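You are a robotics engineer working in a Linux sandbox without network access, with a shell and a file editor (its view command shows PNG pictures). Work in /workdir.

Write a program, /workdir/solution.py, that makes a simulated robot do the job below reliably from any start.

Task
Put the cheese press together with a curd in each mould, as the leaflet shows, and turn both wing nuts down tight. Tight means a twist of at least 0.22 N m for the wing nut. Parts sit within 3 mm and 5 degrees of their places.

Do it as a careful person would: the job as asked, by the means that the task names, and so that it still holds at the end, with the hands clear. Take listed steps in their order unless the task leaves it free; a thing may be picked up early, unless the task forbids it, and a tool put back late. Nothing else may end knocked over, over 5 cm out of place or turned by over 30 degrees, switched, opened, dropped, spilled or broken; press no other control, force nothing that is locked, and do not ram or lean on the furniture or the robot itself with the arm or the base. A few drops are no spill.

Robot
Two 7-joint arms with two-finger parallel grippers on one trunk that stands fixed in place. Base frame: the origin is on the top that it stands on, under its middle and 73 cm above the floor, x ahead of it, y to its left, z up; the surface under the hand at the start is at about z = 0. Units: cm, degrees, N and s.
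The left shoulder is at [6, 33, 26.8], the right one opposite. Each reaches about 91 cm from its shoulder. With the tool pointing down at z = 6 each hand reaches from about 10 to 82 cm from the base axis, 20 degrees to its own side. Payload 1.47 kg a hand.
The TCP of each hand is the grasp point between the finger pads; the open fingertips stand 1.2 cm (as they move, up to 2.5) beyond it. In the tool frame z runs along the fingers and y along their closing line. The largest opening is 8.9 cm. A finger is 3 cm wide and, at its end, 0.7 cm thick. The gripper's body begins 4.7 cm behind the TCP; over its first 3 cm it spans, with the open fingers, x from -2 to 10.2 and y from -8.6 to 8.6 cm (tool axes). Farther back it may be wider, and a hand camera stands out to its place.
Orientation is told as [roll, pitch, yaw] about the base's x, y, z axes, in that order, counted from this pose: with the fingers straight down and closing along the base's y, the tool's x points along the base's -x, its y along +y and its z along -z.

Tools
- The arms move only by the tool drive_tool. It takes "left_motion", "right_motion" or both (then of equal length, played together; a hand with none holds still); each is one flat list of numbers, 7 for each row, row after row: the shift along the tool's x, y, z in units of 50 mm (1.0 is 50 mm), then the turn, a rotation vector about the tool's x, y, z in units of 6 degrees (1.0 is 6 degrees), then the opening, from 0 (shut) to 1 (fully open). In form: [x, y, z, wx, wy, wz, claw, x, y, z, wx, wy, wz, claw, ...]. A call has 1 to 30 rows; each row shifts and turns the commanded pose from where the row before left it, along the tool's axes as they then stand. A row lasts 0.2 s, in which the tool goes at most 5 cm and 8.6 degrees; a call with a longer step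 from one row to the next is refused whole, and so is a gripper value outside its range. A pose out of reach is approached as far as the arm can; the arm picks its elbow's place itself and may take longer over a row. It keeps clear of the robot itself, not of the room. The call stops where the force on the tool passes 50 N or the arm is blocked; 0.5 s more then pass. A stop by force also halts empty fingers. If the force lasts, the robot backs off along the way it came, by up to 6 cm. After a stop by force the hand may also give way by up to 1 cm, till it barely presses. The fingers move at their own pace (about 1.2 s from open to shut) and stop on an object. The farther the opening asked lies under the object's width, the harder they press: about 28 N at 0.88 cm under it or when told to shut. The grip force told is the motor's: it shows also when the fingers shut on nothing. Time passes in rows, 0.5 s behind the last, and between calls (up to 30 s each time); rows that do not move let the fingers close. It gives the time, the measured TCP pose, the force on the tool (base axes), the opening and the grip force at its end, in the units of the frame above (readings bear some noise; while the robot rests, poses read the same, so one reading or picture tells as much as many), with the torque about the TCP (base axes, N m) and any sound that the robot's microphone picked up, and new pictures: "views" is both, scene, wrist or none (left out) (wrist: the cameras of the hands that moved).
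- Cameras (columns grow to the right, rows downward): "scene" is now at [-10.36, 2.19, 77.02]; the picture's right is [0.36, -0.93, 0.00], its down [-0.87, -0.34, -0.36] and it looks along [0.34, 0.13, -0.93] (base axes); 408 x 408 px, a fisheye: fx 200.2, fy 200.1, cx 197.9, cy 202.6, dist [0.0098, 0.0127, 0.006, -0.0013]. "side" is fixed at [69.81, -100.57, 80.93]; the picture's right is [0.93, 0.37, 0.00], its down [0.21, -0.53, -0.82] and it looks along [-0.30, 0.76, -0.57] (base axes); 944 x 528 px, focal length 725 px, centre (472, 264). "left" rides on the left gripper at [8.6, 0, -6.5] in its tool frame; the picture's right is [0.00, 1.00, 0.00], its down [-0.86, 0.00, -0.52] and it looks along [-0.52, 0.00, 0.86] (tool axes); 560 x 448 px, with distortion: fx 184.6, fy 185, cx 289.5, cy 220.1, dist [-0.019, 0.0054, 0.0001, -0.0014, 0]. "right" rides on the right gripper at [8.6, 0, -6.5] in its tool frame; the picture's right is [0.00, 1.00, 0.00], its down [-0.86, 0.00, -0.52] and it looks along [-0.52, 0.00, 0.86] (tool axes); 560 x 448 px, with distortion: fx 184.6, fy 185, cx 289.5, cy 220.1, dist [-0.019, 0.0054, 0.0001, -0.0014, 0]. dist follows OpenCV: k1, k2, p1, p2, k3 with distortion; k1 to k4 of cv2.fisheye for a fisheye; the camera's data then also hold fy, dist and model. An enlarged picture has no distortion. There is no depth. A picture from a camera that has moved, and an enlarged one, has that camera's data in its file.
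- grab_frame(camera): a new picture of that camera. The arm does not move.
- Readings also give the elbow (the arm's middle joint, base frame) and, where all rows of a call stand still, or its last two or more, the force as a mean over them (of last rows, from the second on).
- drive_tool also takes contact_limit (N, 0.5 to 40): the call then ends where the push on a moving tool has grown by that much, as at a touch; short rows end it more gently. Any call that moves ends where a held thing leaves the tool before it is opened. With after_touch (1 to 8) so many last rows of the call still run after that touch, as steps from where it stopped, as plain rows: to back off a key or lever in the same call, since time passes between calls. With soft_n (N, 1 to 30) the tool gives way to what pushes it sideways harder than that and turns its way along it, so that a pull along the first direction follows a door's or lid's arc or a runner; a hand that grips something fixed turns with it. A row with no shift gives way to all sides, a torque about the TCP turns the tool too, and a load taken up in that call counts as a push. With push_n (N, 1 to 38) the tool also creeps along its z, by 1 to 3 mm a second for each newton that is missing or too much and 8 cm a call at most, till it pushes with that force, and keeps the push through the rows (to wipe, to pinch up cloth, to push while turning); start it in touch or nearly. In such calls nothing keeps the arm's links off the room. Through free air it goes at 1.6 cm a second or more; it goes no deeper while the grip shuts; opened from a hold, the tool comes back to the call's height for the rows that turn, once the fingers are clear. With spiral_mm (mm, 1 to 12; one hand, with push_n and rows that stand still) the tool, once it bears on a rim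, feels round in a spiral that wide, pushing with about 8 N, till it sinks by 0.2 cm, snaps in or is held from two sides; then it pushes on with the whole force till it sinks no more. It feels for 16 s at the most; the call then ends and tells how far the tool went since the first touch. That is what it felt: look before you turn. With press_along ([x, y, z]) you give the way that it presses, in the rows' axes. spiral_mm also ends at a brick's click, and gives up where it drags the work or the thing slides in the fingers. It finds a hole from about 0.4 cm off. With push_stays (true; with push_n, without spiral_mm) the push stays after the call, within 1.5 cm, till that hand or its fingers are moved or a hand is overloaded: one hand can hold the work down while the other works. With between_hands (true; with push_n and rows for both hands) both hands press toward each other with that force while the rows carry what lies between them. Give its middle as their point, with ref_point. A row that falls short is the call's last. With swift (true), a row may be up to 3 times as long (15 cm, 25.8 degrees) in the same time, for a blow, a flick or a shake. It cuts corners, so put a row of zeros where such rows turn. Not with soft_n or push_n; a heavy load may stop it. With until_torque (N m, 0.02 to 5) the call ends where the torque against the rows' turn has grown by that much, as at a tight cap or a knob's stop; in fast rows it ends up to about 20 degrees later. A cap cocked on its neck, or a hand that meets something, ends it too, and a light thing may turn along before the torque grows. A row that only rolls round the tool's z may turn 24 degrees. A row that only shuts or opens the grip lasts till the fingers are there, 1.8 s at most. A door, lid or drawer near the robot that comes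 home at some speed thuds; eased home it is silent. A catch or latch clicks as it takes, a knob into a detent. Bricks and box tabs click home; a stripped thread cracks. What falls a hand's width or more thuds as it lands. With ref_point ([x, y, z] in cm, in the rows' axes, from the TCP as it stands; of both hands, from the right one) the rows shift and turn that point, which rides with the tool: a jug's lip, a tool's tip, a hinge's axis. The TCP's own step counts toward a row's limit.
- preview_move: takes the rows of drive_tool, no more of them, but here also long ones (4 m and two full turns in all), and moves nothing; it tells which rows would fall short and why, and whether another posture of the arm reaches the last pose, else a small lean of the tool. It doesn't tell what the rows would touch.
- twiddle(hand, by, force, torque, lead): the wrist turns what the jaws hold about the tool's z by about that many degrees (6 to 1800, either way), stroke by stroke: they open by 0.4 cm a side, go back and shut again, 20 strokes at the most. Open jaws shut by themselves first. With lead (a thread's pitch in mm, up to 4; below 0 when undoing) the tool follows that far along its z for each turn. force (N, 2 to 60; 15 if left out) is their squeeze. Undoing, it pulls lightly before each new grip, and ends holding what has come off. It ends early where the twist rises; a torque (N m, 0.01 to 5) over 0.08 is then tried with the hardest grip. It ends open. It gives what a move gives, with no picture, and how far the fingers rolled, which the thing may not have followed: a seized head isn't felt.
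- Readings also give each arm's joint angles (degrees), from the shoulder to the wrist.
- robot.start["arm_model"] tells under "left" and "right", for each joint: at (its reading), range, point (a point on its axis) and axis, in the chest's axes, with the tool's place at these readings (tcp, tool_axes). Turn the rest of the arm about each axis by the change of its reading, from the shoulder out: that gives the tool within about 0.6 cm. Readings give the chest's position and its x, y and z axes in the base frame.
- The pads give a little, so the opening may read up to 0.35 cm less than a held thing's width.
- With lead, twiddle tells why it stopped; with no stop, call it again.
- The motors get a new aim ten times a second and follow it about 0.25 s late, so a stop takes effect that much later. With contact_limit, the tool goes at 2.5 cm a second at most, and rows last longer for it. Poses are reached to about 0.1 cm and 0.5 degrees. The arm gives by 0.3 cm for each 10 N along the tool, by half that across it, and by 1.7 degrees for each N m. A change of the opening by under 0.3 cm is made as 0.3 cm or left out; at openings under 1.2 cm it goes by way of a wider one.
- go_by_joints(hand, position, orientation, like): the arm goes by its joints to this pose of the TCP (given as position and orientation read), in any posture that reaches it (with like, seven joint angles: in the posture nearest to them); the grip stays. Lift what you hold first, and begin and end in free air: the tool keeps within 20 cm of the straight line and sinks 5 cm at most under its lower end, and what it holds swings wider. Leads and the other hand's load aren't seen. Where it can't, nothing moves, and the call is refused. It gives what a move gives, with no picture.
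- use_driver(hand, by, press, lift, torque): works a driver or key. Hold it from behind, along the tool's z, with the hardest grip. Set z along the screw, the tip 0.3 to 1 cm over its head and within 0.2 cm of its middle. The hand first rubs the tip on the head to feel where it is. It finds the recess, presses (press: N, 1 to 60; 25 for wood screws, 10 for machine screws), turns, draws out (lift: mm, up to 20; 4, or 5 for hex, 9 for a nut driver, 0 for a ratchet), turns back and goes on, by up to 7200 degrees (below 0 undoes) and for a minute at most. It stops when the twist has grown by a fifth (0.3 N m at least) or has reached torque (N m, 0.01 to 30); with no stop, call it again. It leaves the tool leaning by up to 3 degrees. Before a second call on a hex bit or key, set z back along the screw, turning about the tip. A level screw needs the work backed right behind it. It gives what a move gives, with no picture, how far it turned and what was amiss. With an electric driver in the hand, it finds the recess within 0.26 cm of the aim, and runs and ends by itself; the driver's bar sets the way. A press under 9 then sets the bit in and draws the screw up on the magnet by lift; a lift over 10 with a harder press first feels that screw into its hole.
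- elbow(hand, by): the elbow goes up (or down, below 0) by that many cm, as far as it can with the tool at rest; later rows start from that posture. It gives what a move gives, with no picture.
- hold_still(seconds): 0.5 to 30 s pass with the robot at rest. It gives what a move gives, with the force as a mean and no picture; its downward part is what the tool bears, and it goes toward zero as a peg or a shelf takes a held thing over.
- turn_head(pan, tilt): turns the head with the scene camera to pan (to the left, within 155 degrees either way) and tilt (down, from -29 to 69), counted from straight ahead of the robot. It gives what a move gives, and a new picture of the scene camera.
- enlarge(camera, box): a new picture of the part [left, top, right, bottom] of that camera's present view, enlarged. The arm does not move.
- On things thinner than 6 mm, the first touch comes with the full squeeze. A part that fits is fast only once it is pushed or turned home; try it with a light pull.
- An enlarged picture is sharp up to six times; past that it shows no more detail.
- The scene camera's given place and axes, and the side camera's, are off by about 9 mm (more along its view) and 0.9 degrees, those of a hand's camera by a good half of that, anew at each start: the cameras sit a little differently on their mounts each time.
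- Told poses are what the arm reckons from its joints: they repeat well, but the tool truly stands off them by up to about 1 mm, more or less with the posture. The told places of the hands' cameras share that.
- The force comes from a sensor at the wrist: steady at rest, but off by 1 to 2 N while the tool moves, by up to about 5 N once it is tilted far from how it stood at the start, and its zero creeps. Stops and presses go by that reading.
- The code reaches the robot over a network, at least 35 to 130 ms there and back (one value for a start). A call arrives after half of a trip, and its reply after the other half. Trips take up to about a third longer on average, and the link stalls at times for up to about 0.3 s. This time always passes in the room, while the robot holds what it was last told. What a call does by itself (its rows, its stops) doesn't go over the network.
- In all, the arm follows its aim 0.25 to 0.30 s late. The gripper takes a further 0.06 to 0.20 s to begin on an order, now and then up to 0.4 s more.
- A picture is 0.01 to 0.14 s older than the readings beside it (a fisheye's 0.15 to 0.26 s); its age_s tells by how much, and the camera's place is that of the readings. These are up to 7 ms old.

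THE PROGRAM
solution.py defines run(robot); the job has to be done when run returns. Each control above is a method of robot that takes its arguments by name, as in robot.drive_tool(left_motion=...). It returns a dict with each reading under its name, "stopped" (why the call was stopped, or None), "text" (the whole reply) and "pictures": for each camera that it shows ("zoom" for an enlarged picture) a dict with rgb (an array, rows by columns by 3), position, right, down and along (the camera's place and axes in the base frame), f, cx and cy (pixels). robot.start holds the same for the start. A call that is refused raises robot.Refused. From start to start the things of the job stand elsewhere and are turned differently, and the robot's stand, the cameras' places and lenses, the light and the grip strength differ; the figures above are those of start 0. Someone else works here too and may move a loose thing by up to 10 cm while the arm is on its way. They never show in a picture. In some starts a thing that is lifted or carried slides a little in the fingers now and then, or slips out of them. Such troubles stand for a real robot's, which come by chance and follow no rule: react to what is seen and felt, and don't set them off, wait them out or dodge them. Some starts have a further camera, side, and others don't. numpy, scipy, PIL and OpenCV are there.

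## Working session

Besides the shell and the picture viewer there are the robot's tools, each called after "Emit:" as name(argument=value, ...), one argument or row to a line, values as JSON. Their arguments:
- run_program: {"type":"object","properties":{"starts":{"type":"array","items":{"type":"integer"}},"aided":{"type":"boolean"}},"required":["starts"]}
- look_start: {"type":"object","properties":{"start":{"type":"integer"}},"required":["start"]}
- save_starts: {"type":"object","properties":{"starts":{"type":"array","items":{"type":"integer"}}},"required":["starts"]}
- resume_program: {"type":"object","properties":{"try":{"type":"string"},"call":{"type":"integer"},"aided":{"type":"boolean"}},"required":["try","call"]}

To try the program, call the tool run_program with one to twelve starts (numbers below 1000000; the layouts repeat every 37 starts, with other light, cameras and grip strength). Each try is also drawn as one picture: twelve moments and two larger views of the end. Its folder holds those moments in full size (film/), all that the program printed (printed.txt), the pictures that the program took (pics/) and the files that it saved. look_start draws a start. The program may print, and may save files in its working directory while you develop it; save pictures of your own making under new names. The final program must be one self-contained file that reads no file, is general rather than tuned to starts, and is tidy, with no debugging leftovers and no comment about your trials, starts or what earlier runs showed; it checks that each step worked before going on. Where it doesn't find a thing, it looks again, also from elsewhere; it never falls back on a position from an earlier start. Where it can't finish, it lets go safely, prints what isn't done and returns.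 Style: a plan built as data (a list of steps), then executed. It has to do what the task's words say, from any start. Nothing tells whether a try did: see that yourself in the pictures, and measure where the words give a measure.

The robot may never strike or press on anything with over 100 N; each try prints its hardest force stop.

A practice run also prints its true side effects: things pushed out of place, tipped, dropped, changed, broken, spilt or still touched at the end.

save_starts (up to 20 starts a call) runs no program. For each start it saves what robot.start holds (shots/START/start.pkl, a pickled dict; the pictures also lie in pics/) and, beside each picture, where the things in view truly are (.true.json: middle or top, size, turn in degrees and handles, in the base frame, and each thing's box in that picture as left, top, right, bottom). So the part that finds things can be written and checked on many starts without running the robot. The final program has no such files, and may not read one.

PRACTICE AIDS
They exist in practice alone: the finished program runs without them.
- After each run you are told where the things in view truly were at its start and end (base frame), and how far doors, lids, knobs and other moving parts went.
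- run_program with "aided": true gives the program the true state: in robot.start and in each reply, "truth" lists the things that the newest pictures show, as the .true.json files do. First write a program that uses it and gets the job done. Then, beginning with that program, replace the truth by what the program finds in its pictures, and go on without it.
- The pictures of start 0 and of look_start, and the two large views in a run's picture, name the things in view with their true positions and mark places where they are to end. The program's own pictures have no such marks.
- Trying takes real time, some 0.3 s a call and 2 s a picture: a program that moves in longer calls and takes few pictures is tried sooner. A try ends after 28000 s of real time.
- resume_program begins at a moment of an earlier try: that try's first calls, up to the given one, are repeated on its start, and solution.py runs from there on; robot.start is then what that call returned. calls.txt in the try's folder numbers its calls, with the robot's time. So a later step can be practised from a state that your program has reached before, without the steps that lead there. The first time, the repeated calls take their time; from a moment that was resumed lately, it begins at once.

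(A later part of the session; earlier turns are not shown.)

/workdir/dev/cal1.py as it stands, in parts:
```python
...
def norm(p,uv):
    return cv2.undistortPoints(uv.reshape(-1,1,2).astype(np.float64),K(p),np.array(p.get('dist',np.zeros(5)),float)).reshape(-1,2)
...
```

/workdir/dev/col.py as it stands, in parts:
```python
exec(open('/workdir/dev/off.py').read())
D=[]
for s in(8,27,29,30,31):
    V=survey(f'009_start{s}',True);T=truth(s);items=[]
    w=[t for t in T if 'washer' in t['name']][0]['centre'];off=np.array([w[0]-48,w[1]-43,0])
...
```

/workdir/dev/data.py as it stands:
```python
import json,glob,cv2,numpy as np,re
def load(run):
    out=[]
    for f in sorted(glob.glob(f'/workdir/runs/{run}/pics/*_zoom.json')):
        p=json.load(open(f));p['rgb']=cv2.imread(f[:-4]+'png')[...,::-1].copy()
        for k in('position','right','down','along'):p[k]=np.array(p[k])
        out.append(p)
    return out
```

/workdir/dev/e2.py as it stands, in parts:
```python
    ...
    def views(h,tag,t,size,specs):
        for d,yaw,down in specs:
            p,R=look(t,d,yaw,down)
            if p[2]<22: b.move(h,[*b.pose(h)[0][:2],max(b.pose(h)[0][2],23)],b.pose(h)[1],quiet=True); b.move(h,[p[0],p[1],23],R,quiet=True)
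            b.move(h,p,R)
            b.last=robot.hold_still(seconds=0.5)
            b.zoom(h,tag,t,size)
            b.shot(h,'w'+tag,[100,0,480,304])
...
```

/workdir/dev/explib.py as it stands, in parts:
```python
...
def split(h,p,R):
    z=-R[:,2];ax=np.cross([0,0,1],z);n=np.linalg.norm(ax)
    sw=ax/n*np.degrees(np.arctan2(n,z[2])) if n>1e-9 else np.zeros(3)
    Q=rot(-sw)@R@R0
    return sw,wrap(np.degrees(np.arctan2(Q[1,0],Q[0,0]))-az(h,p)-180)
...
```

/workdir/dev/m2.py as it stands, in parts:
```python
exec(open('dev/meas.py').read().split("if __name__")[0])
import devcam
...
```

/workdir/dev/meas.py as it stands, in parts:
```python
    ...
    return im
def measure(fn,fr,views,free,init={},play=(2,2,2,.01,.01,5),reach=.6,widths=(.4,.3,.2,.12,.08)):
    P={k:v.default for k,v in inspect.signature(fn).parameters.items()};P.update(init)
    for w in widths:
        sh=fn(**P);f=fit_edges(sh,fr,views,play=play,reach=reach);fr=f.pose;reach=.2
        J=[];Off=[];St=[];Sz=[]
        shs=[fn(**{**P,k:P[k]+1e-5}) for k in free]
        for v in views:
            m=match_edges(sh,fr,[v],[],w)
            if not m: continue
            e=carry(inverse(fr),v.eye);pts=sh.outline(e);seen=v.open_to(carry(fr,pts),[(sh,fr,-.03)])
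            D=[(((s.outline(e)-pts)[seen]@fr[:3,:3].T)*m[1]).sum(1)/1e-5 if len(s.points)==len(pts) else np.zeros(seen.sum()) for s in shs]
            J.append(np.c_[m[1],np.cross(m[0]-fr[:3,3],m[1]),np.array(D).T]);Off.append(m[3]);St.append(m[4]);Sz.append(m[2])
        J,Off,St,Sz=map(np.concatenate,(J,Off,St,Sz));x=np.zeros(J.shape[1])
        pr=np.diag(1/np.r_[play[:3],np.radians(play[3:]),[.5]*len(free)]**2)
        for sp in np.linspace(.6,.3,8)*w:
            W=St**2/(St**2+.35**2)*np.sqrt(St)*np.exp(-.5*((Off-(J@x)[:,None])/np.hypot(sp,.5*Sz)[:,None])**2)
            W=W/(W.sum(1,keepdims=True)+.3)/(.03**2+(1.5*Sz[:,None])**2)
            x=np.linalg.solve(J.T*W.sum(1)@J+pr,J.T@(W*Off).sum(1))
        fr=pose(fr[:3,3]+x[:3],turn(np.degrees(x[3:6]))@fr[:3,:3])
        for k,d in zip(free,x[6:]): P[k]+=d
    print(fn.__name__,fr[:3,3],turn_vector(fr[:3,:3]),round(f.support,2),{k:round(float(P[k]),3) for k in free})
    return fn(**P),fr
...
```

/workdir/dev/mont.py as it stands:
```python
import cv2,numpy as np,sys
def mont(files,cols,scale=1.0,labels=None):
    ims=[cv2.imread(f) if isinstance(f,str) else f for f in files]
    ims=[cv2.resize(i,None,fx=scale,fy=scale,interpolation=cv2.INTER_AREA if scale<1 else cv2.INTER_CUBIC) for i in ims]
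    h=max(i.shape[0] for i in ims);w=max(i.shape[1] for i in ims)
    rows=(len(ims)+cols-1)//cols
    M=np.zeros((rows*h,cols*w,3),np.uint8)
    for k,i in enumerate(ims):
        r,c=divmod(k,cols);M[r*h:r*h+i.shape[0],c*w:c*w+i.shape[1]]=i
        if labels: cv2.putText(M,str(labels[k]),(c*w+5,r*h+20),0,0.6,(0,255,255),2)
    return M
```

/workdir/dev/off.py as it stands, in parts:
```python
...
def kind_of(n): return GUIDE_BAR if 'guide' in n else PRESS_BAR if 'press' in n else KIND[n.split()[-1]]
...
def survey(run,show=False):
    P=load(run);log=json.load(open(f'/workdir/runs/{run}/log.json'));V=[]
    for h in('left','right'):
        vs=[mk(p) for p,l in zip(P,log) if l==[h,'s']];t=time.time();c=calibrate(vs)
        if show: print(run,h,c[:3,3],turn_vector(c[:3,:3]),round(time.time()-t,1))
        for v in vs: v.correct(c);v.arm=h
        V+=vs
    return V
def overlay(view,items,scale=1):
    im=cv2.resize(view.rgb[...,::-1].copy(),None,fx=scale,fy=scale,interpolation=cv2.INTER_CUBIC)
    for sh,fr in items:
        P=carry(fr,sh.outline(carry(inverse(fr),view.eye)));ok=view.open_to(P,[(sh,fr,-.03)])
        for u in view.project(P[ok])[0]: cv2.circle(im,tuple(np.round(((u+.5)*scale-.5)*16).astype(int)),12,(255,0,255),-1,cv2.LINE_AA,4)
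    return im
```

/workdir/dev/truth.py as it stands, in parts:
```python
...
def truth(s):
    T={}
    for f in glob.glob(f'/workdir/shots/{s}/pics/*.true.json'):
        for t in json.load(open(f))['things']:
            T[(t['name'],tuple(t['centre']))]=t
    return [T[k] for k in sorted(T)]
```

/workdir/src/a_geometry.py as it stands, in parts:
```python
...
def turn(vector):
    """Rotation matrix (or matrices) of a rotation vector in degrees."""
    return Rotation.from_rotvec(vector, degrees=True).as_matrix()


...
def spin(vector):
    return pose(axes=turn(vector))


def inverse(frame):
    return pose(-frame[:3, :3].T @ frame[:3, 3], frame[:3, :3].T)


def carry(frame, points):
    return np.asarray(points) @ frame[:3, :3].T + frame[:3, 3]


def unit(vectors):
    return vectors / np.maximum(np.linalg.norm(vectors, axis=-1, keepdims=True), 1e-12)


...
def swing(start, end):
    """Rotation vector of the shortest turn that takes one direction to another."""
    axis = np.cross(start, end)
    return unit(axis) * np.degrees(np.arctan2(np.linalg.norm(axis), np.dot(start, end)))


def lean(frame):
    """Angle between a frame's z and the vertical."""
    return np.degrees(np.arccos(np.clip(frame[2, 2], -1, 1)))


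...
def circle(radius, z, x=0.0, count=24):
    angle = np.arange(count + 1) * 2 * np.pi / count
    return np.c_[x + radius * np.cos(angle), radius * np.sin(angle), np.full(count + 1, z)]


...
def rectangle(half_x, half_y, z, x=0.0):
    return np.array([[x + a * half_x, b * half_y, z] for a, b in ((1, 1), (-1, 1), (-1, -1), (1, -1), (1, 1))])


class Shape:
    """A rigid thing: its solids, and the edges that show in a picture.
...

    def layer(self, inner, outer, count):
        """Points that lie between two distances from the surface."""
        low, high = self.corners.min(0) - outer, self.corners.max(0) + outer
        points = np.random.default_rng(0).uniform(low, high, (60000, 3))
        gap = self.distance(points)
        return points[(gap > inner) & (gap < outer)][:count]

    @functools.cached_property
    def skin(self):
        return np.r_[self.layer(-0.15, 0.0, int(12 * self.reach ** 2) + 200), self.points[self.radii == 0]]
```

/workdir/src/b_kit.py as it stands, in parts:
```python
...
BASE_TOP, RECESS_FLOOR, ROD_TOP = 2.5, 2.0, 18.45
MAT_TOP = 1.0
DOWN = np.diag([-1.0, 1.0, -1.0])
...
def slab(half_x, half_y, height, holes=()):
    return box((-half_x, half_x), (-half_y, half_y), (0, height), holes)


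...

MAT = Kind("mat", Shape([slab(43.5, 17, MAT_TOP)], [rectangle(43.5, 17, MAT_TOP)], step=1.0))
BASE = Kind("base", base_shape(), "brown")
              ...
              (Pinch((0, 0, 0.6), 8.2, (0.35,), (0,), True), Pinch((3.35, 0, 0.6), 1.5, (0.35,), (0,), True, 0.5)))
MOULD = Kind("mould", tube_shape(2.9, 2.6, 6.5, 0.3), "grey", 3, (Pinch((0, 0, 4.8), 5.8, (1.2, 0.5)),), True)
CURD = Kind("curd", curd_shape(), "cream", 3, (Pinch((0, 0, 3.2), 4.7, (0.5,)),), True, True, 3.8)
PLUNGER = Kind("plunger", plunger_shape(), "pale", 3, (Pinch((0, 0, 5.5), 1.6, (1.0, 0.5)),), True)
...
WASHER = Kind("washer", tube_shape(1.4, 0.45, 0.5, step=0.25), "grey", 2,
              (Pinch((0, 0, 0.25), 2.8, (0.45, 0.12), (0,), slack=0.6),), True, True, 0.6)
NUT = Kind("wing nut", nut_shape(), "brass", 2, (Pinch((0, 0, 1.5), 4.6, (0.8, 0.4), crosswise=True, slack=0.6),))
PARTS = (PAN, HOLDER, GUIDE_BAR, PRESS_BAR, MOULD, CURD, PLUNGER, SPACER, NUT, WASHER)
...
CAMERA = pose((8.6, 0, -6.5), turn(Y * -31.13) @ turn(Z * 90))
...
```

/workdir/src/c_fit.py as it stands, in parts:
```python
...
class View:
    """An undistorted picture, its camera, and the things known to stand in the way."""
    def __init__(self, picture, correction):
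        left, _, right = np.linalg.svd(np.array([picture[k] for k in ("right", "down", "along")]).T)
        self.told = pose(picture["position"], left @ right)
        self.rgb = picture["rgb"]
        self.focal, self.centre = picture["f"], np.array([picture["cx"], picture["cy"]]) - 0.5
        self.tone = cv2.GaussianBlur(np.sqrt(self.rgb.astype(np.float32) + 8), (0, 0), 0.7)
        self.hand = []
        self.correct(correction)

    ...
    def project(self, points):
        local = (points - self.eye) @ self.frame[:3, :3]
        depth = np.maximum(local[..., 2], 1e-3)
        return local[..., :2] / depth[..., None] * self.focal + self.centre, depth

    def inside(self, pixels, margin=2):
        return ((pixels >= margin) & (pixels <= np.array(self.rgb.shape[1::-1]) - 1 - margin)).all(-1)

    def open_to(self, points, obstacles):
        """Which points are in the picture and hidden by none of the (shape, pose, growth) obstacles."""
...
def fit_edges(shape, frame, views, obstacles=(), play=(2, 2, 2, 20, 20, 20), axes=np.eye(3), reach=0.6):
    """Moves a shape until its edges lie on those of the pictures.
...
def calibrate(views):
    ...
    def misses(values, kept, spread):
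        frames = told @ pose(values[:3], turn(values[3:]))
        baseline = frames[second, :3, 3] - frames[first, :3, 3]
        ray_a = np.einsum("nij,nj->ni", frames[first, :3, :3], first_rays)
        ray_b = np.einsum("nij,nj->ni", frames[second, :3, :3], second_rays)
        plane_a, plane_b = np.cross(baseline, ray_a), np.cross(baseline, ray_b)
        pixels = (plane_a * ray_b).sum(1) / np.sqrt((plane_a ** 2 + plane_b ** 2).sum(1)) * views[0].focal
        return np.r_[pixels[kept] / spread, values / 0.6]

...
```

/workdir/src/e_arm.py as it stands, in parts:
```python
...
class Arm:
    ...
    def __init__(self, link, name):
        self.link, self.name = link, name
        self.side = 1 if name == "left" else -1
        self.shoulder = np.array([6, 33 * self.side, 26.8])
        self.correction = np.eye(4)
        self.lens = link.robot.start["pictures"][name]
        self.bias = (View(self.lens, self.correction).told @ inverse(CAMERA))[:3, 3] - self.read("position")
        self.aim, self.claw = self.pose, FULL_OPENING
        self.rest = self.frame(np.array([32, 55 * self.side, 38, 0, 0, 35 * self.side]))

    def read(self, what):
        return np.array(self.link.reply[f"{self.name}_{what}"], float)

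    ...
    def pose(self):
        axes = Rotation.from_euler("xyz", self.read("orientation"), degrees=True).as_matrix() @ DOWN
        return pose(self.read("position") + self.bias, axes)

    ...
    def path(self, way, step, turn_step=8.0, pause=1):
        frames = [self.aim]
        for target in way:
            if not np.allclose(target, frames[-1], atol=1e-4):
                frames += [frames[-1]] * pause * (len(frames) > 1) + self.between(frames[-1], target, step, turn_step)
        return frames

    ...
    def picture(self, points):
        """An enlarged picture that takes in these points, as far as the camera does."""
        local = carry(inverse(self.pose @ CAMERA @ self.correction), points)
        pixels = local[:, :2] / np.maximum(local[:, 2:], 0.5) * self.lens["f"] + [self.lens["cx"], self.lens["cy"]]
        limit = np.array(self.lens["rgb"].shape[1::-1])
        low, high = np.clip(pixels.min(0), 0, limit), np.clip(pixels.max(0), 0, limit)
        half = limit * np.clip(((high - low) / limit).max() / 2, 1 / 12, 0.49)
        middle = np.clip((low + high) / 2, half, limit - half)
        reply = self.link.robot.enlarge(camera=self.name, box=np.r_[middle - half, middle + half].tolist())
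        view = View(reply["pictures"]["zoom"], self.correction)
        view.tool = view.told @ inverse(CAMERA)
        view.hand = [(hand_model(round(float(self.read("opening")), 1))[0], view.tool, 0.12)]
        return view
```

```bash
cd /workdir; cat > dev/m3.py <<'E'
exec(open('/workdir/dev/off.py').read())
import inspect
src=open('dev/meas.py').read();exec(src[src.index('def measure'):src.index('def V(')])
def s_mat(L=43.5,W=16.2): return Shape([slab(L,W,1)],[rectangle(L,W,1)],step=.7)
for s,off in((8,(0,0,0)),(27,(0,-30,0)),(29,(0,0,0)),(30,(0,-10,0))):
    V=survey(f'009_start{s}')
    measure(s_mat,pose(np.array(off)+[36.2,3.7,0],turn(Z*90)),V,['L','W'],play=(2,2,.05,.01,.01,2),reach=1.2,widths=(1,.8,.6,.4,.3,.2))
E
python3 dev/m3.py; python3 - <<'E'
import pickle,numpy as np,cv2
D=pickle.load(open('/workdir/tmp/col.pkl','rb'))
names=sorted({d[2] for d in D})
np.set_printoptions(precision=2,suppress=True)
import itertools
im=np.full((700,1400,3),30,np.uint8)
cols=[(0,0,255),(0,255,0),(255,0,0),(0,255,255),(255,0,255),(255,255,0),(255,255,255),(0,128,255),(128,128,255),(255,128,128),(128,255,128),(128,128,128)]
for n,c in zip(names,cols):
    F=[]
    for s,a,nn,rgb,ref in D:
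        if nn==n:
            l=np.log((rgb+4)/(ref+4));F.append(np.c_[l[:,0]-l[:,1],l[:,2]-l[:,1],l[:,1]])
    F=np.vstack(F);q=np.percentile(F,[10,50,90],axis=0)
    print(f'{n:13s}',len(F),'rg',q[:,0],'bg',q[:,1],'L',q[:,2])
print([ (d[0],d[1],d[4]) for d in D if d[2]=='mat'][::4])
E
```

```text
s_mat [35.88  4.05 -0.2 ] [-0.03  0.02 90.  ] 0.63 {'L': 42.949, 'W': 16.023}
s_mat [ 35.99 -26.01  -0.13] [ 0.03 -0.06 90.11] 0.64 {'L': 42.927, 'W': 15.988}
s_mat [36.05  4.2  -0.1 ] [ 0.04 -0.05 90.04] 0.65 {'L': 43.056, 'W': 15.999}
s_mat [36.06 -6.05 -0.16] [ 0.12 -0.04 90.  ] 0.49 {'L': 43.147, 'W': 16.014}
base          10236 rg [0.49 0.63 0.67] bg [-0.21 -0.15 -0.02] L [-0.37  0.08  0.26]
curd          20532 rg [0.31 0.36 0.39] bg [-0.    0.05  0.09] L [0.18 0.77 0.98]
guide bar     6997 rg [0.45 0.51 0.56] bg [-0.2  -0.15 -0.1 ] L [-0.29  0.52  0.73]
mat           6530 rg [-0.04  0.    0.08] bg [-0.03  0.    0.04] L [-0.27  0.03  0.23]
mould         13569 rg [0.3  0.34 0.39] bg [0.09 0.14 0.19] L [-0.32  0.62  0.96]
mould holder  7563 rg [0.42 0.49 0.54] bg [-0.21 -0.13 -0.07] L [-0.51  0.59  0.82]
pan           8134 rg [-0.07  0.15  0.28] bg [0.18 0.33 0.43] L [-0.69  0.02  0.55]
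plunger       17461 rg [0.36 0.45 0.5 ] bg [-0.16 -0.11 -0.05] L [-0.03  0.54  0.84]
press bar     10482 rg [0.37 0.58 0.65] bg [-0.18 -0.06  0.02] L [-1.04 -0.24 -0.03]
spacer        11497 rg [0.5  1.11 1.43] bg [-0.07  0.03  0.14] L [-1.23 -0.46 -0.02]
table         3490 rg [0.48 0.57 0.6 ] bg [-0.18 -0.15  0.  ] L [0.03 0.28 0.56]
washer        6400 rg [0.16 0.31 0.35] bg [0.05 0.13 0.18] L [0.04 0.73 1.02]
[(8, 'left', array([49., 66., 54.])), (8, 'left', array([50., 67., 55.])), (8, 'left', array([60., 81., 66.])), (8, 'right', array([42., 64., 54.])), (8, 'right', array([35., 50., 41.])), (27, 'left', array([43., 60., 49.])), (27, 'left', array([46., 64., 53.])), (27, 'right', array([47., 72., 62.])), (27, 'right', array([39., 57., 49.])), (29, 'left', array([39., 55., 44.])), (29, 'left', array([39., 55., 44.])), (29, 'left', array([45., 64., 52.])), (29, 'right', array([47.5, 65. , 52. ])), (29, 'right', array([46., 61., 48.])), (30, 'left', array([47., 64., 50.])), (30, 'left', array([46., 64., 51.])), (30, 'right', array([49., 70., 58.])), (30, 'right', array([52., 73., 61.])), (31, 'left', array([38., 55., 45.])), (31, 'left', array([39., 56., 46.])), (31, 'left', array([41., 61., 50.])), (31, 'right', array([55., 74., 56.])), (31, 'right', array([42., 56., 41.]))]
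```

```bash
cd /workdir; sed -i 's/MAT = Kind("mat", Shape(\[slab(43.5, 17, MAT_TOP)\], \[rectangle(43.5, 17, MAT_TOP)\], step=1.0))/MAT = Kind("mat", Shape([slab(*MAT_HALF, MAT_TOP)], [rectangle(*MAT_HALF, MAT_TOP)], step=1.0))/; s/^MAT_TOP = 1.0/MAT_HALF, MAT_TOP = (43, 16), 1.0/' src/b_kit.py
sed -i 's/"grey", 3/"grey", 3/; s/curd_shape(), "cream"/curd_shape(), "cream"/' src/b_kit.py
cat > src/d_find.py <<'E'


# ---------------------------------------------------------------- finding things

# Colours as seen beside the mat's green: log red/green, log blue/green and log brightness, with their spreads.
COLOURS = {"green": ((0, 0, 0), (0.08, 0.06, 0.4)),
           "table": ((0.57, -0.15, 0.28), (0.05, 0.07, 0.25)),
           "brown": ((0.63, -0.15, 0.08), (0.05, 0.07, 0.25)),
           "dark": ((0.58, -0.06, -0.3), (0.08, 0.07, 0.3)),
           "pale": ((0.47, -0.13, 0.55), (0.05, 0.06, 0.35)),
           "cream": ((0.36, 0.04, 0.75), (0.05, 0.05, 0.35)),
           "grey": ((0.33, 0.14, 0.6), (0.05, 0.05, 0.5)),
           "blue": ((0.1, 0.35, 0), (0.14, 0.11, 0.6)),
           "red": ((1.15, 0.03, -0.4), (0.27, 0.15, 0.5)),
           "brass": ((0.58, -0.7, 0.1), (0.13, 0.27, 0.7))}


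@dataclass(eq=False)
class Thing:
    kind: Kind
    pose: np.ndarray
    placed: bool = False

    @property
    def middle(self):
        return carry(self.pose, self.kind.shape.middle)

    def distance(self, points):
        return self.kind.shape.distance(carry(inverse(self.pose), points))


def as_obstacles(things):
    return [(thing.kind.shape, thing.pose, 0.08) for thing in things]


def is_green(rgb):
    red, green, blue = np.moveaxis(rgb.astype(np.float32), -1, 0)
    return (green > 1.18 * red + 2) & (green > 1.02 * blue)


def colour_shares(view):
    """For each colour, how surely each pixel has it. A picture without the mat is balanced by its mean."""
    if view.shares is None:
        rgb = cv2.GaussianBlur(view.rgb, (0, 0), 0.8).astype(np.float32)
        green = is_green(rgb)
        mat = np.median(rgb[green], axis=0) if green.mean() > 0.01 else rgb.mean() * np.array([0.5, 0.72, 0.6])
        logs = np.log((rgb + 4) / (mat + 4))
        features = np.stack([logs[..., 0] - logs[..., 1], logs[..., 2] - logs[..., 1], logs[..., 1]], -1)
        odds = {name: (1 + (((features - np.float32(mean)) / np.float32(spread)) ** 2).sum(-1) / 4) ** -3.5
                for name, (mean, spread) in COLOURS.items()}
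        best = np.max(list(odds.values()), axis=0) + 1e-3
        view.shares = {name: (odds[name] / best).astype(np.float16) for name in odds}
    return view.shares


def find_mat(views):
    """The pose of the mat, roughly, or None if the pictures do not show all of it."""
    grid = np.stack(np.meshgrid(np.arange(0, 85, 0.5), np.arange(-100, 100, 0.5), MAT_TOP, indexing="ij"), -1)[:, :, 0]
    green = np.any([is_green(cv2.remap(cv2.GaussianBlur(view.rgb, (0, 0), 1), np.float32(view.project(grid)[0]),
                                       None, cv2.INTER_LINEAR)) for view in views], axis=0)
    green = ndimage.binary_opening(green)
    labels, count = ndimage.label(ndimage.binary_dilation(green, iterations=8))
    if count == 0:
        return None
    green &= labels == 1 + np.argmax(ndimage.sum(green, labels, range(1, count + 1)))
    middle, sides, angle = cv2.minAreaRect(np.float32(grid[green][:, :2]))
    if np.abs(np.sort(sides)[::-1] / 2 - MAT_HALF).max() > 3:
        return None
    return pose((*middle, 0), turn(Z * ((angle + 90 * (sides[1] > sides[0])) % 180)))


def floor_under(mat, points):
    return MAT_TOP * (np.abs(carry(inverse(mat.pose), points)[..., :2]) < MAT_HALF).all(-1)


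class Hull:
    """A box of space that tells, for each colour, how well all pictures agree on that colour at each place."""

    CELL = 0.4

    def __init__(self, views, low, high, colours, things=()):
        self.low = np.asarray(low, float)
        axes = [np.arange(a, b, self.CELL, dtype=np.float32) for a, b in zip(low, high)]
        self.places = np.stack(np.meshgrid(*axes, indexing="ij"), -1)
        flat = self.places.reshape(len(axes[0]), -1, 3)
        sums = {colour: np.zeros(flat.shape[:2], np.float32) for colour in colours}
        counts = np.full(flat.shape[:2], 0.3, np.float32)
        for view in views:
            pixels = np.float32(view.project(flat)[0])
            clear = np.ones(view.rgb.shape[:2], np.float32)
            for shape, frame, _ in [*view.hand, *as_obstacles(things)]:
                for solid in shape.solids:
                    outline = np.clip(view.project(carry(frame, solid.corners))[0], -3000, 3000)
                    cv2.fillConvexPoly(clear, cv2.convexHull(np.int32(outline)), 0.15 * (frame is not view.tool))
            counts += cv2.remap(clear, pixels, None, cv2.INTER_NEAREST)
            for colour in colours:
                evidence = clear * np.log1p(8 * np.float32(colour_shares(view)[colour])) / np.log(9)
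                sums[colour] += cv2.remap(np.float32(evidence), pixels, None, cv2.INTER_LINEAR)
        self.volumes = {colour: (sums[colour] / counts).reshape(self.places.shape[:3]) ** 2 for colour in colours}
        for thing in things:
            self.carve(thing)

    def cells(self, points):
        return tuple(np.clip(np.rint((points[..., k] - self.low[k]) / self.CELL).astype(int), 0, size - 1)
                     for k, size in enumerate(self.places.shape[:3]))

    def carve(self, thing, colours=None):
        """Forgets what a thing accounts for."""
        corners = carry(thing.pose, thing.kind.shape.corners)
        low, high = self.cells(corners.min(0) - 0.6), self.cells(corners.max(0) + 0.6)
        region = tuple(slice(a, b + 1) for a, b in zip(low, high))
        taken = thing.distance(self.places[region]) < 0.5
        for colour in colours or self.volumes:
            self.volumes[colour][region][taken] = 0

    def guesses(self, kind, mat, random):
        """Poses in which a part would fill its colour well: bred from many ways for it to stand or lie."""
        volume, shape = self.volumes[kind.colour], kind.shape
        inner, outer, rim = (points - shape.middle for points in shape.probes)
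        radii = np.sqrt((inner ** 2).sum(1).mean() - (inner ** 2).mean(0)) + 0.3

        def spread(points, places, axes):
            return places[:, None] + points @ axes.transpose(0, 2, 1)

        def settle(places, axes, share):
            low = spread(rim, places, axes)
            height = (low[..., 2] - floor_under(mat, low)).min(1)
            return places - np.outer(height * ((random.random(len(places)) < share) | (height < 0)), Z)

        def merit(places, axes):
            return (volume[self.cells(spread(inner, places, axes))].mean(1)
                    - 0.8 * volume[self.cells(spread(outer, places, axes))].mean(1))

        count = 5000
        weights = np.maximum(volume - ndimage.uniform_filter(volume, (25, 25, 1)), 0).ravel().astype(float) ** 4 + 1e-15
        seeds = self.places.reshape(-1, 3)[random.choice(len(weights), count, p=weights / weights.sum())]
        axes = (turn(np.outer(random.uniform(0, 360, count), Z))
                @ turn(np.outer(random.choice([0, 0, 0, 0, 20, -20, 90, 90, 110, 180], count), X)))
        places = settle(seeds - np.einsum("nij,nj->ni", axes, random.choice(inner, count)), axes, 0.7)
        merits = merit(places, axes)
        for step in (1.5, 1.2, 1.0, 0.8, 0.6, 0.5, 0.4, 0.3, 0.25, 0.2):
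            order = np.argsort(-merits)
            niches = np.c_[np.floor(places[order] / 4), np.rint(axes[order, :, 2])]
            best = order[np.sort(np.unique(niches, axis=0, return_index=True)[1])[:round(10 + 40 * step)]]
            parents = np.repeat(best, 30)
            sway = random.normal(0, step, (len(parents), 3)) * (random.random((len(parents), 3)) < 0.4)
            new_axes = axes[parents] @ turn(np.degrees(sway / radii))
            new_places = settle(places[parents] + random.normal(0, step, (len(parents), 3)) * [0.7, 0.7, 0.4], new_axes, 0.5)
            places, axes = np.r_[places[best], new_places], np.r_[axes[best], new_axes]
            merits = np.r_[merits[best], merit(new_places, new_axes)]
        chosen = []
        for k in np.argsort(-merits)[:400]:
            if merits[k] > max(0.06, 0.6 * merits.max()) and all(
                    np.linalg.norm(places[k] - places[j]) > 2 or abs(axes[k, :, 2] @ axes[j, :, 2] - 1) > 0.15 for j in chosen):
                chosen.append(k)
        return [pose(places[k], axes[k]) @ pose(-shape.middle) for k in chosen[:6]]


def colour_match(kind, frame, views, obstacles):
    """The share of a part's visible surface that has its colour, if it stands so."""
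    points, shares = carry(frame, kind.shape.probes[0]), [np.zeros(1)]
    for view in views:
        columns, rows = np.rint(view.project(points[view.open_to(points, obstacles)])[0]).astype(int).T
        shares.append(np.sqrt(np.float32(colour_shares(view)[kind.colour][rows, columns])))
    return float(np.concatenate(shares).mean())


def tidy(kind, frame):
    """The same pose, right way up if the part has no top, and exactly upright if it nearly is."""
    middle = pose(kind.shape.middle)
    if kind.flips and lean(frame) > 90:
        frame = frame @ middle @ spin(X * 180) @ inverse(middle)
    if lean(frame) < min(4, 12 / kind.shape.reach):
        frame = pose(carry(frame, kind.shape.middle), turn(swing(frame[:3, 2], Z)) @ frame[:3, :3]) @ inverse(middle)
    return frame


def detect(kind, count, hull, views, mat, known):
    """Up to count more things of a kind, besides the known ones."""
    random, found = np.random.default_rng(len(known)), []
    for _ in range(count + 3):
        rated = []
        for guess in hull.guesses(kind, mat, random):
            others = known + found
            near = sorted((view for view in views if view.inside(view.project(carry(guess, kind.shape.middle))[0])),
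                          key=lambda view: np.linalg.norm(view.eye - guess[:3, 3]))[:7]
            fit = fit_edges(kind.shape, guess, near, as_obstacles(others), reach=0.8)
            match = colour_match(kind, fit.pose, near, as_obstacles(others))
            rated.append((fit.support * match, fit, match, Thing(kind, guess)))
        rated.sort(key=lambda entry: -entry[0])
        DEBUG(kind, rated)
        before = len(found)
        for _, fit, match, _ in rated:
            thing = Thing(kind, tidy(kind, fit.pose))
            body = carry(thing.pose, kind.shape.probes[0])
            if (len(found) < count and fit.support > 0.55 and match > 0.5 and fit.count > 40
                    and all(np.mean(other.distance(body) < 0) < 0.1 for other in known + found)):
                found.append(thing)
                hull.carve(thing)
        if len(found) == count or not rated:
            break
        if len(found) == before:
            hull.carve(rated[0][3], [kind.colour])
    return found
E
python3 - <<'E'
p='/workdir/src/a_geometry.py';s=open(p).read()
s=s[:s.index("    @functools.cached_property")]+'''    @functools.cached_property
    def probes(self):
        """A few points within the shape, a few just outside it, and a few on its edges."""
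        edges = self.points[self.radii == 0]
        return self.layer(-1.0, -0.03, 90), self.layer(0.5, 1.1, 90), edges[::max(1, len(edges) // 50)]
'''
open(p,'w').write(s)
p='/workdir/src/c_fit.py';s=open(p).read()
s=s.replace("        self.hand = []\n","        self.tool, self.hand, self.shares = self.told @ inverse(CAMERA), [], None\n")
open(p,'w').write(s)
p='/workdir/src/e_arm.py';s=open(p).read()
s=s.replace("        view.tool = view.told @ inverse(CAMERA)\n","").replace("(View(self.lens, self.correction).told @ inverse(CAMERA))[:3, 3]","View(self.lens, self.correction).tool[:3, 3]")
open(p,'w').write(s)
E
cat > dev/det.py <<'E'
exec(open('/workdir/dev/off.py').read())
LOG=[]
def DEBUG(kind,rated): LOG.append((kind.name,[(round(f.support,2),round(m,2),f.pose[:3,3].round().tolist(),round(lean(f.pose))) for _,f,m,_ in rated]))
for run in sys.argv[1:]:
    s=int(run.split('start')[1])%37;V=survey(run);T=truth(s);t0=time.time();LOG.clear()
    w=[t for t in T if 'washer' in t['name']][0]['centre'];off=np.array([w[0]-48,w[1]-43,0])
    mat=Thing(MAT,pose(off+[36,4,0],turn(Z*90)));m=mat.pose[:3,3]
    hull=Hull(V,m+[-33,-56,.2],m+[26,56,10],{k.colour for k in(BASE,*PARTS)});t1=time.time()
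    known=[];tt=[]
    for k in(BASE,*PARTS):
        t=time.time();known+=detect(k,k.count,hull,V,mat,known);tt.append(round(time.time()-t,1))
    print(run,len(known),'hull',round(t1-t0,1),tt)
    for t in T:
        k=kind_of(t['name']);c=[x for x in known if x.kind is k]
        b=min(c,key=lambda x:np.linalg.norm(x.middle-t['centre'])) if c else None
        if b is None or np.linalg.norm(b.middle-t['centre'])>.5 or abs(lean(b.pose)-t['tilt'])>4: print('  BAD',t['name'],t['centre'],t['tilt'],b and (b.middle,lean(b.pose)))
    print('  ',[(x.kind.name,x.middle.round(1).tolist(),round(lean(x.pose)),round(x.pose[2,0],2)) for x in known if x.kind in(NUT,WASHER,BASE)])
    if os.environ.get('V'):
        for l in LOG: print('    ',l)
    cv2.imwrite(f'tmp/det_{run}.png',mont([overlay(v,[(x.kind.shape,x.pose) for x in known]) for v in(V[2],V[6],V[11],V[12])],2))
E
V=1 python3 dev/det.py 009_start8 2>&1 | cut -c1-260
```

```text
009_start8 18 hull 3.8 [1.1, 1.6, 1.1, 1.3, 1.0, 1.3, 1.5, 0.8, 2.8, 0.9, 1.3]
  BAD blue whey pan [26.0, 34.5, 2.0] 0 None
  BAD cheese mould [18.1, -35.0, 3.9] 15 (array([ 17.94, -34.88,   4.06]), np.float64(164.3757953600653))
  BAD red spacer [47.7, 51.8, 0.9] 90 (array([47.88, 25.5 ,  4.98]), np.float64(0.0))
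   [('base', [35.6, 4.0, 10.3], 2, np.float64(0.0)), ('wing nut', [47.4, -22.6, 2.0], 89, np.float64(-0.02)), ('wing nut', [42.6, -31.7, 2.0], 91, np.float64(-0.0)), ('washer', [47.9, 37.5, 2.0], 0, np.float64(0.0)), ('washer', [47.9, 43.0, 2.1], 0, np.float64
     ('base', [(0.63, 0.86, [35.0, 4.0, 1.0], 2), (0.44, 0.73, [35.0, -1.0, 1.0], 1), (0.3, 0.82, [35.0, 4.0, 3.0], 9), (0.23, 0.79, [35.0, 5.0, 4.0], 20), (0.0, 0.0, [-8.0, 16.0, 2.0], 11), (0.0, 0.0, [-9.0, 15.0, 3.0], 9)])
     ('pan', [(0.37, 0.8, [25.0, 34.0, 6.0], 59), (0.33, 0.81, [49.0, 66.0, 4.0], 51), (0.32, 0.84, [49.0, 64.0, 5.0], 55), (0.3, 0.66, [51.0, 69.0, 3.0], 43), (0.34, 0.42, [47.0, 71.0, 7.0], 37), (0.23, 0.54, [38.0, 64.0, 9.0], 95)])
     ('pan', [(0.55, 0.99, [26.0, 34.0, 1.0], 1), (0.34, 0.7, [50.0, 68.0, 3.0], 49), (0.46, 0.5, [47.0, 65.0, 7.0], 42), (0.31, 0.7, [49.0, 72.0, 5.0], 51), (0.26, 0.66, [40.0, 69.0, 7.0], 91), (0.23, 0.47, [39.0, 71.0, 8.0], 96)])
     ('pan', [(0.3, 0.81, [50.0, 64.0, 4.0], 51), (0.3, 0.78, [41.0, 68.0, 9.0], 93), (0.31, 0.74, [49.0, 71.0, 4.0], 52), (0.31, 0.63, [39.0, 67.0, 7.0], 101), (0.25, 0.65, [40.0, 70.0, 7.0], 92), (0.0, 0.0, [-4.0, 2.0, 11.0], 93)])
     ('pan', [(0.44, 0.98, [47.0, 64.0, 2.0], 54), (0.33, 0.94, [47.0, 67.0, 3.0], 33), (0.3, 0.91, [46.0, 62.0, 4.0], 59), (0.36, 0.7, [44.0, 66.0, 7.0], 69), (0.27, 0.92, [48.0, 69.0, 2.0], 57), (0.0, 0.0, [-8.0, 2.0, 10.0], 96)])
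     ('mould holder', [(0.78, 0.94, [39.0, 34.0, 1.0], 0), (0.58, 0.8, [39.0, 28.0, 1.0], 0), (0.43, 0.83, [40.0, 35.0, 6.0], 130), (0.47, 0.76, [39.0, 41.0, 1.0], 0), (0.3, 0.76, [39.0, 34.0, 4.0], 38)])
     ('guide bar', [(0.63, 0.99, [23.0, 4.0, 1.0], 3), (0.63, 0.98, [23.0, 4.0, 1.0], 3), (0.63, 0.98, [23.0, 4.0, 1.0], 3), (0.63, 0.98, [23.0, 4.0, 2.0], 177), (0.63, 0.98, [23.0, 4.0, 2.0], 177), (0.29, 0.94, [24.0, 4.0, 3.0], 82)])
     ('press bar', [(0.83, 0.95, [47.0, 4.0, 3.0], 180), (0.83, 0.93, [47.0, 4.0, 1.0], 0), (0.6, 0.94, [47.0, 4.0, 3.0], 171), (0.47, 0.95, [47.0, 4.0, 2.0], 41), (0.38, 0.92, [48.0, 2.0, 3.0], 139), (0.36, 0.93, [46.0, 4.0, 3.0], 89)])
     ('mould', [(0.7, 0.98, [21.0, -27.0, 1.0], 0), (0.65, 0.98, [16.0, -7.0, 0.0], 0), (0.34, 0.9, [14.0, -7.0, 6.0], 124), (0.31, 0.9, [16.0, -5.0, 6.0], 126), (0.3, 0.89, [17.0, -4.0, 3.0], 88), (0.27, 0.91, [16.0, -6.0, 1.0], 43)])
     ('mould', [(0.79, 0.99, [17.0, -35.0, 7.0], 164), (0.76, 0.99, [19.0, -35.0, 1.0], 16), (0.36, 0.93, [17.0, -36.0, 6.0], 120), (0.28, 0.94, [13.0, -46.0, 13.0], 118), (0.27, 0.94, [15.0, -34.0, 4.0], 92), (0.21, 0.9, [19.0, -32.0, 3.0], 86)])
     ('curd', [(0.76, 0.99, [33.0, -25.0, 1.0], 0), (0.37, 0.98, [31.0, -23.0, 3.0], 84), (0.37, 0.98, [32.0, -27.0, 3.0], 94), (0.36, 0.98, [34.0, -26.0, 4.0], 97), (0.36, 0.97, [33.0, -23.0, 3.0], 86), (0.31, 0.97, [34.0, -20.0, 3.0], 94)])
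     ('curd', [(0.81, 0.97, [28.0, -36.0, 5.0], 180), (0.81, 0.97, [28.0, -36.0, 1.0], 0), (0.7, 0.98, [33.0, -18.0, 1.0], 0), (0.37, 0.97, [35.0, -18.0, 3.0], 87), (0.29, 0.96, [33.0, -16.0, 3.0], 83), (0.25, 0.97, [33.0, -16.0, 2.0], 56)])
     ('plunger', [(0.78, 0.98, [41.0, -26.0, 1.0], 0), (0.75, 0.96, [44.0, -39.0, 1.0], 27), (0.71, 0.96, [41.0, -18.0, 1.0], 0), (0.34, 0.88, [41.0, -26.0, 1.0], 28), (0.31, 0.87, [42.0, -18.0, 2.0], 38), (0.28, 0.87, [42.0, -18.0, 1.0], 38)])
     ('spacer', [(0.67, 0.99, [48.0, 25.0, 9.0], 179), (0.66, 0.99, [48.0, 26.0, 1.0], 1), (0.53, 0.97, [49.0, 48.0, 1.0], 90), (0.53, 0.97, [47.0, 56.0, 1.0], 91), (0.4, 0.93, [48.0, 26.0, 3.0], 0), (0.39, 0.9, [48.0, 25.0, 11.0], 179)])
     ('spacer', [(0.53, 0.97, [47.0, 56.0, 1.0], 91), (0.53, 0.96, [49.0, 48.0, 1.0], 90), (0.43, 0.96, [26.0, 56.0, 2.0], 73), (0.36, 0.91, [20.0, 59.0, 0.0], 86), (0.35, 0.91, [27.0, 55.0, 1.0], 94)])
     ('spacer', [(0.43, 0.96, [26.0, 56.0, 2.0], 73), (0.36, 0.92, [29.0, 56.0, 7.0], 143), (0.36, 0.91, [27.0, 55.0, 1.0], 94), (0.35, 0.91, [20.0, 59.0, 0.0], 77), (0.39, 0.82, [34.0, 66.0, 3.0], 87), (0.34, 0.91, [21.0, 58.0, 1.0], 50)])
     ('spacer', [(0.42, 0.83, [33.0, 58.0, 0.0], 55), (0.37, 0.92, [27.0, 56.0, 6.0], 132), (0.34, 0.94, [32.0, 62.0, 1.0], 92), (0.34, 0.92, [21.0, 58.0, 1.0], 50), (0.35, 0.87, [33.0, 58.0, 1.0], 75), (0.37, 0.82, [33.0, 67.0, 3.0], 94)])
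     ('spacer', [(0.39, 0.87, [25.0, 66.0, 1.0], 77), (0.36, 0.91, [21.0, 58.0, 1.0], 48), (0.37, 0.85, [27.0, 54.0, 4.0], 116), (0.31, 0.92, [34.0, 55.0, 1.0], 94), (0.33, 0.87, [28.0, 59.0, -0.0], 85), (0.33, 0.79, [45.0, 54.0, 3.0], 101)])
     ('wing nut', [(0.74, 0.98, [46.0, -23.0, 2.0], 89), (0.73, 0.96, [46.0, -23.0, 2.0], 90), (0.72, 0.95, [43.0, -33.0, 2.0], 91), (0.34, 0.9, [47.0, -24.0, 2.0], 67), (0.31, 0.87, [47.0, -22.0, 2.0], 78), (0.26, 0.8, [47.0, -24.0, 2.0], 22)])
     ('washer', [(0.24, 0.97, [21.0, -27.0, 3.0], 171), (0.0, 0.0, [10.0, -44.0, 13.0], 99), (0.0, 0.0, [11.0, -45.0, 11.0], 90), (0.0, 0.0, [11.0, -45.0, 11.0], 89), (0.0, 0.0, [10.0, -45.0, 11.0], 92)])
     ('washer', [(0.0, 0.0, [10.0, -46.0, 11.0], 90), (0.0, 0.0, [10.0, -44.0, 11.0], 91), (0.0, 0.0, [11.0, -46.0, 11.0], 89), (0.0, 0.0, [11.0, -45.0, 11.0], 85), (0.0, 0.0, [10.0, -46.0, 11.0], 99), (0.0, 0.0, [11.0, -46.0, 10.0], 110)])
     ('washer', [(0.74, 0.96, [48.0, 37.0, 2.0], 178), (0.74, 0.95, [48.0, 37.0, 2.0], 2), (0.68, 0.96, [48.0, 43.0, 2.0], 1), (0.4, 0.91, [16.0, -5.0, 2.0], 97), (0.18, 0.97, [15.0, -7.0, 2.0], 172), (0.0, 0.92, [16.0, -7.0, 2.0], 14)])
```

```bash
cd /workdir; cat > dev/m4.py <<'E'
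exec(open('/workdir/dev/off.py').read())
def cloud(views):
    sift,bf=cv2.SIFT_create(1500,contrastThreshold=.008),cv2.BFMatcher();F=[]
    for v in views:
        k,d=sift.detectAndCompute(cv2.cvtColor(v.rgb,cv2.COLOR_RGB2GRAY),None)
        F.append((unit(np.c_[(np.array([a.pt for a in k])-v.centre)/v.focal,np.ones(len(k))])@v.frame[:3,:3].T,d))
    P=[]
    for i,j in itertools.combinations(range(len(views)),2):
        for a,b in bf.knnMatch(F[i][1],F[j][1],k=2):
            if a.distance<.7*b.distance:
                u,w=F[i][0][a.queryIdx],F[j][0][a.trainIdx];t=np.linalg.lstsq(np.c_[u,-w],views[j].eye-views[i].eye,rcond=None)[0]
                p,q=views[i].eye+t[0]*u,views[j].eye+t[1]*w
                if np.linalg.norm(p-q)<.15 and u@w<.985 and min(t)>12:P.append((p+q)/2)
    return np.array(P)
ims=[]
for s,off in((8,(0,0,0)),(27,(0,-30,0)),(30,(0,-10,0))):
    P=cloud(survey(f'009_start{s}'))-off
    im=np.full((900,600,3),255,np.uint8)
    for x in range(0,100,10):cv2.line(im,(x*6,0),(x*6,900),(200,200,200))
    for z in range(0,40,10):cv2.line(im,(0,200-z*6),(600,200-z*6),(200,200,200))
    for y in range(-40,70,10):cv2.line(im,(0,640-y*6),(600,640-y*6),(200,200,200))
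    for p in P:
        if abs(p[1]-4)<25:cv2.circle(im,(int(p[0]*6),int(200-p[2]*6)),1,(0,0,255),-1)
        if p[2]>1.5:cv2.circle(im,(int(p[0]*6),int(640-p[1]*6)),1,(255,0,0),-1)
    ims.append(im)
cv2.imwrite('tmp/a.png',mont(ims,3,.8))
E
python3 dev/m4.py; python3 - <<'E'
import sys;sys.path.insert(0,'/workdir/dev')
from mont import mont;import cv2,os
fs=[f'/workdir/shots/{s}/pics/000_scene.png' for s in(0,7,11,27,13,35)]
cv2.imwrite('/workdir/tmp/b.png',mont([cv2.imread(f)[30:270,80:400] for f in fs],3,1.5))
E
```

```text
(no output)
```

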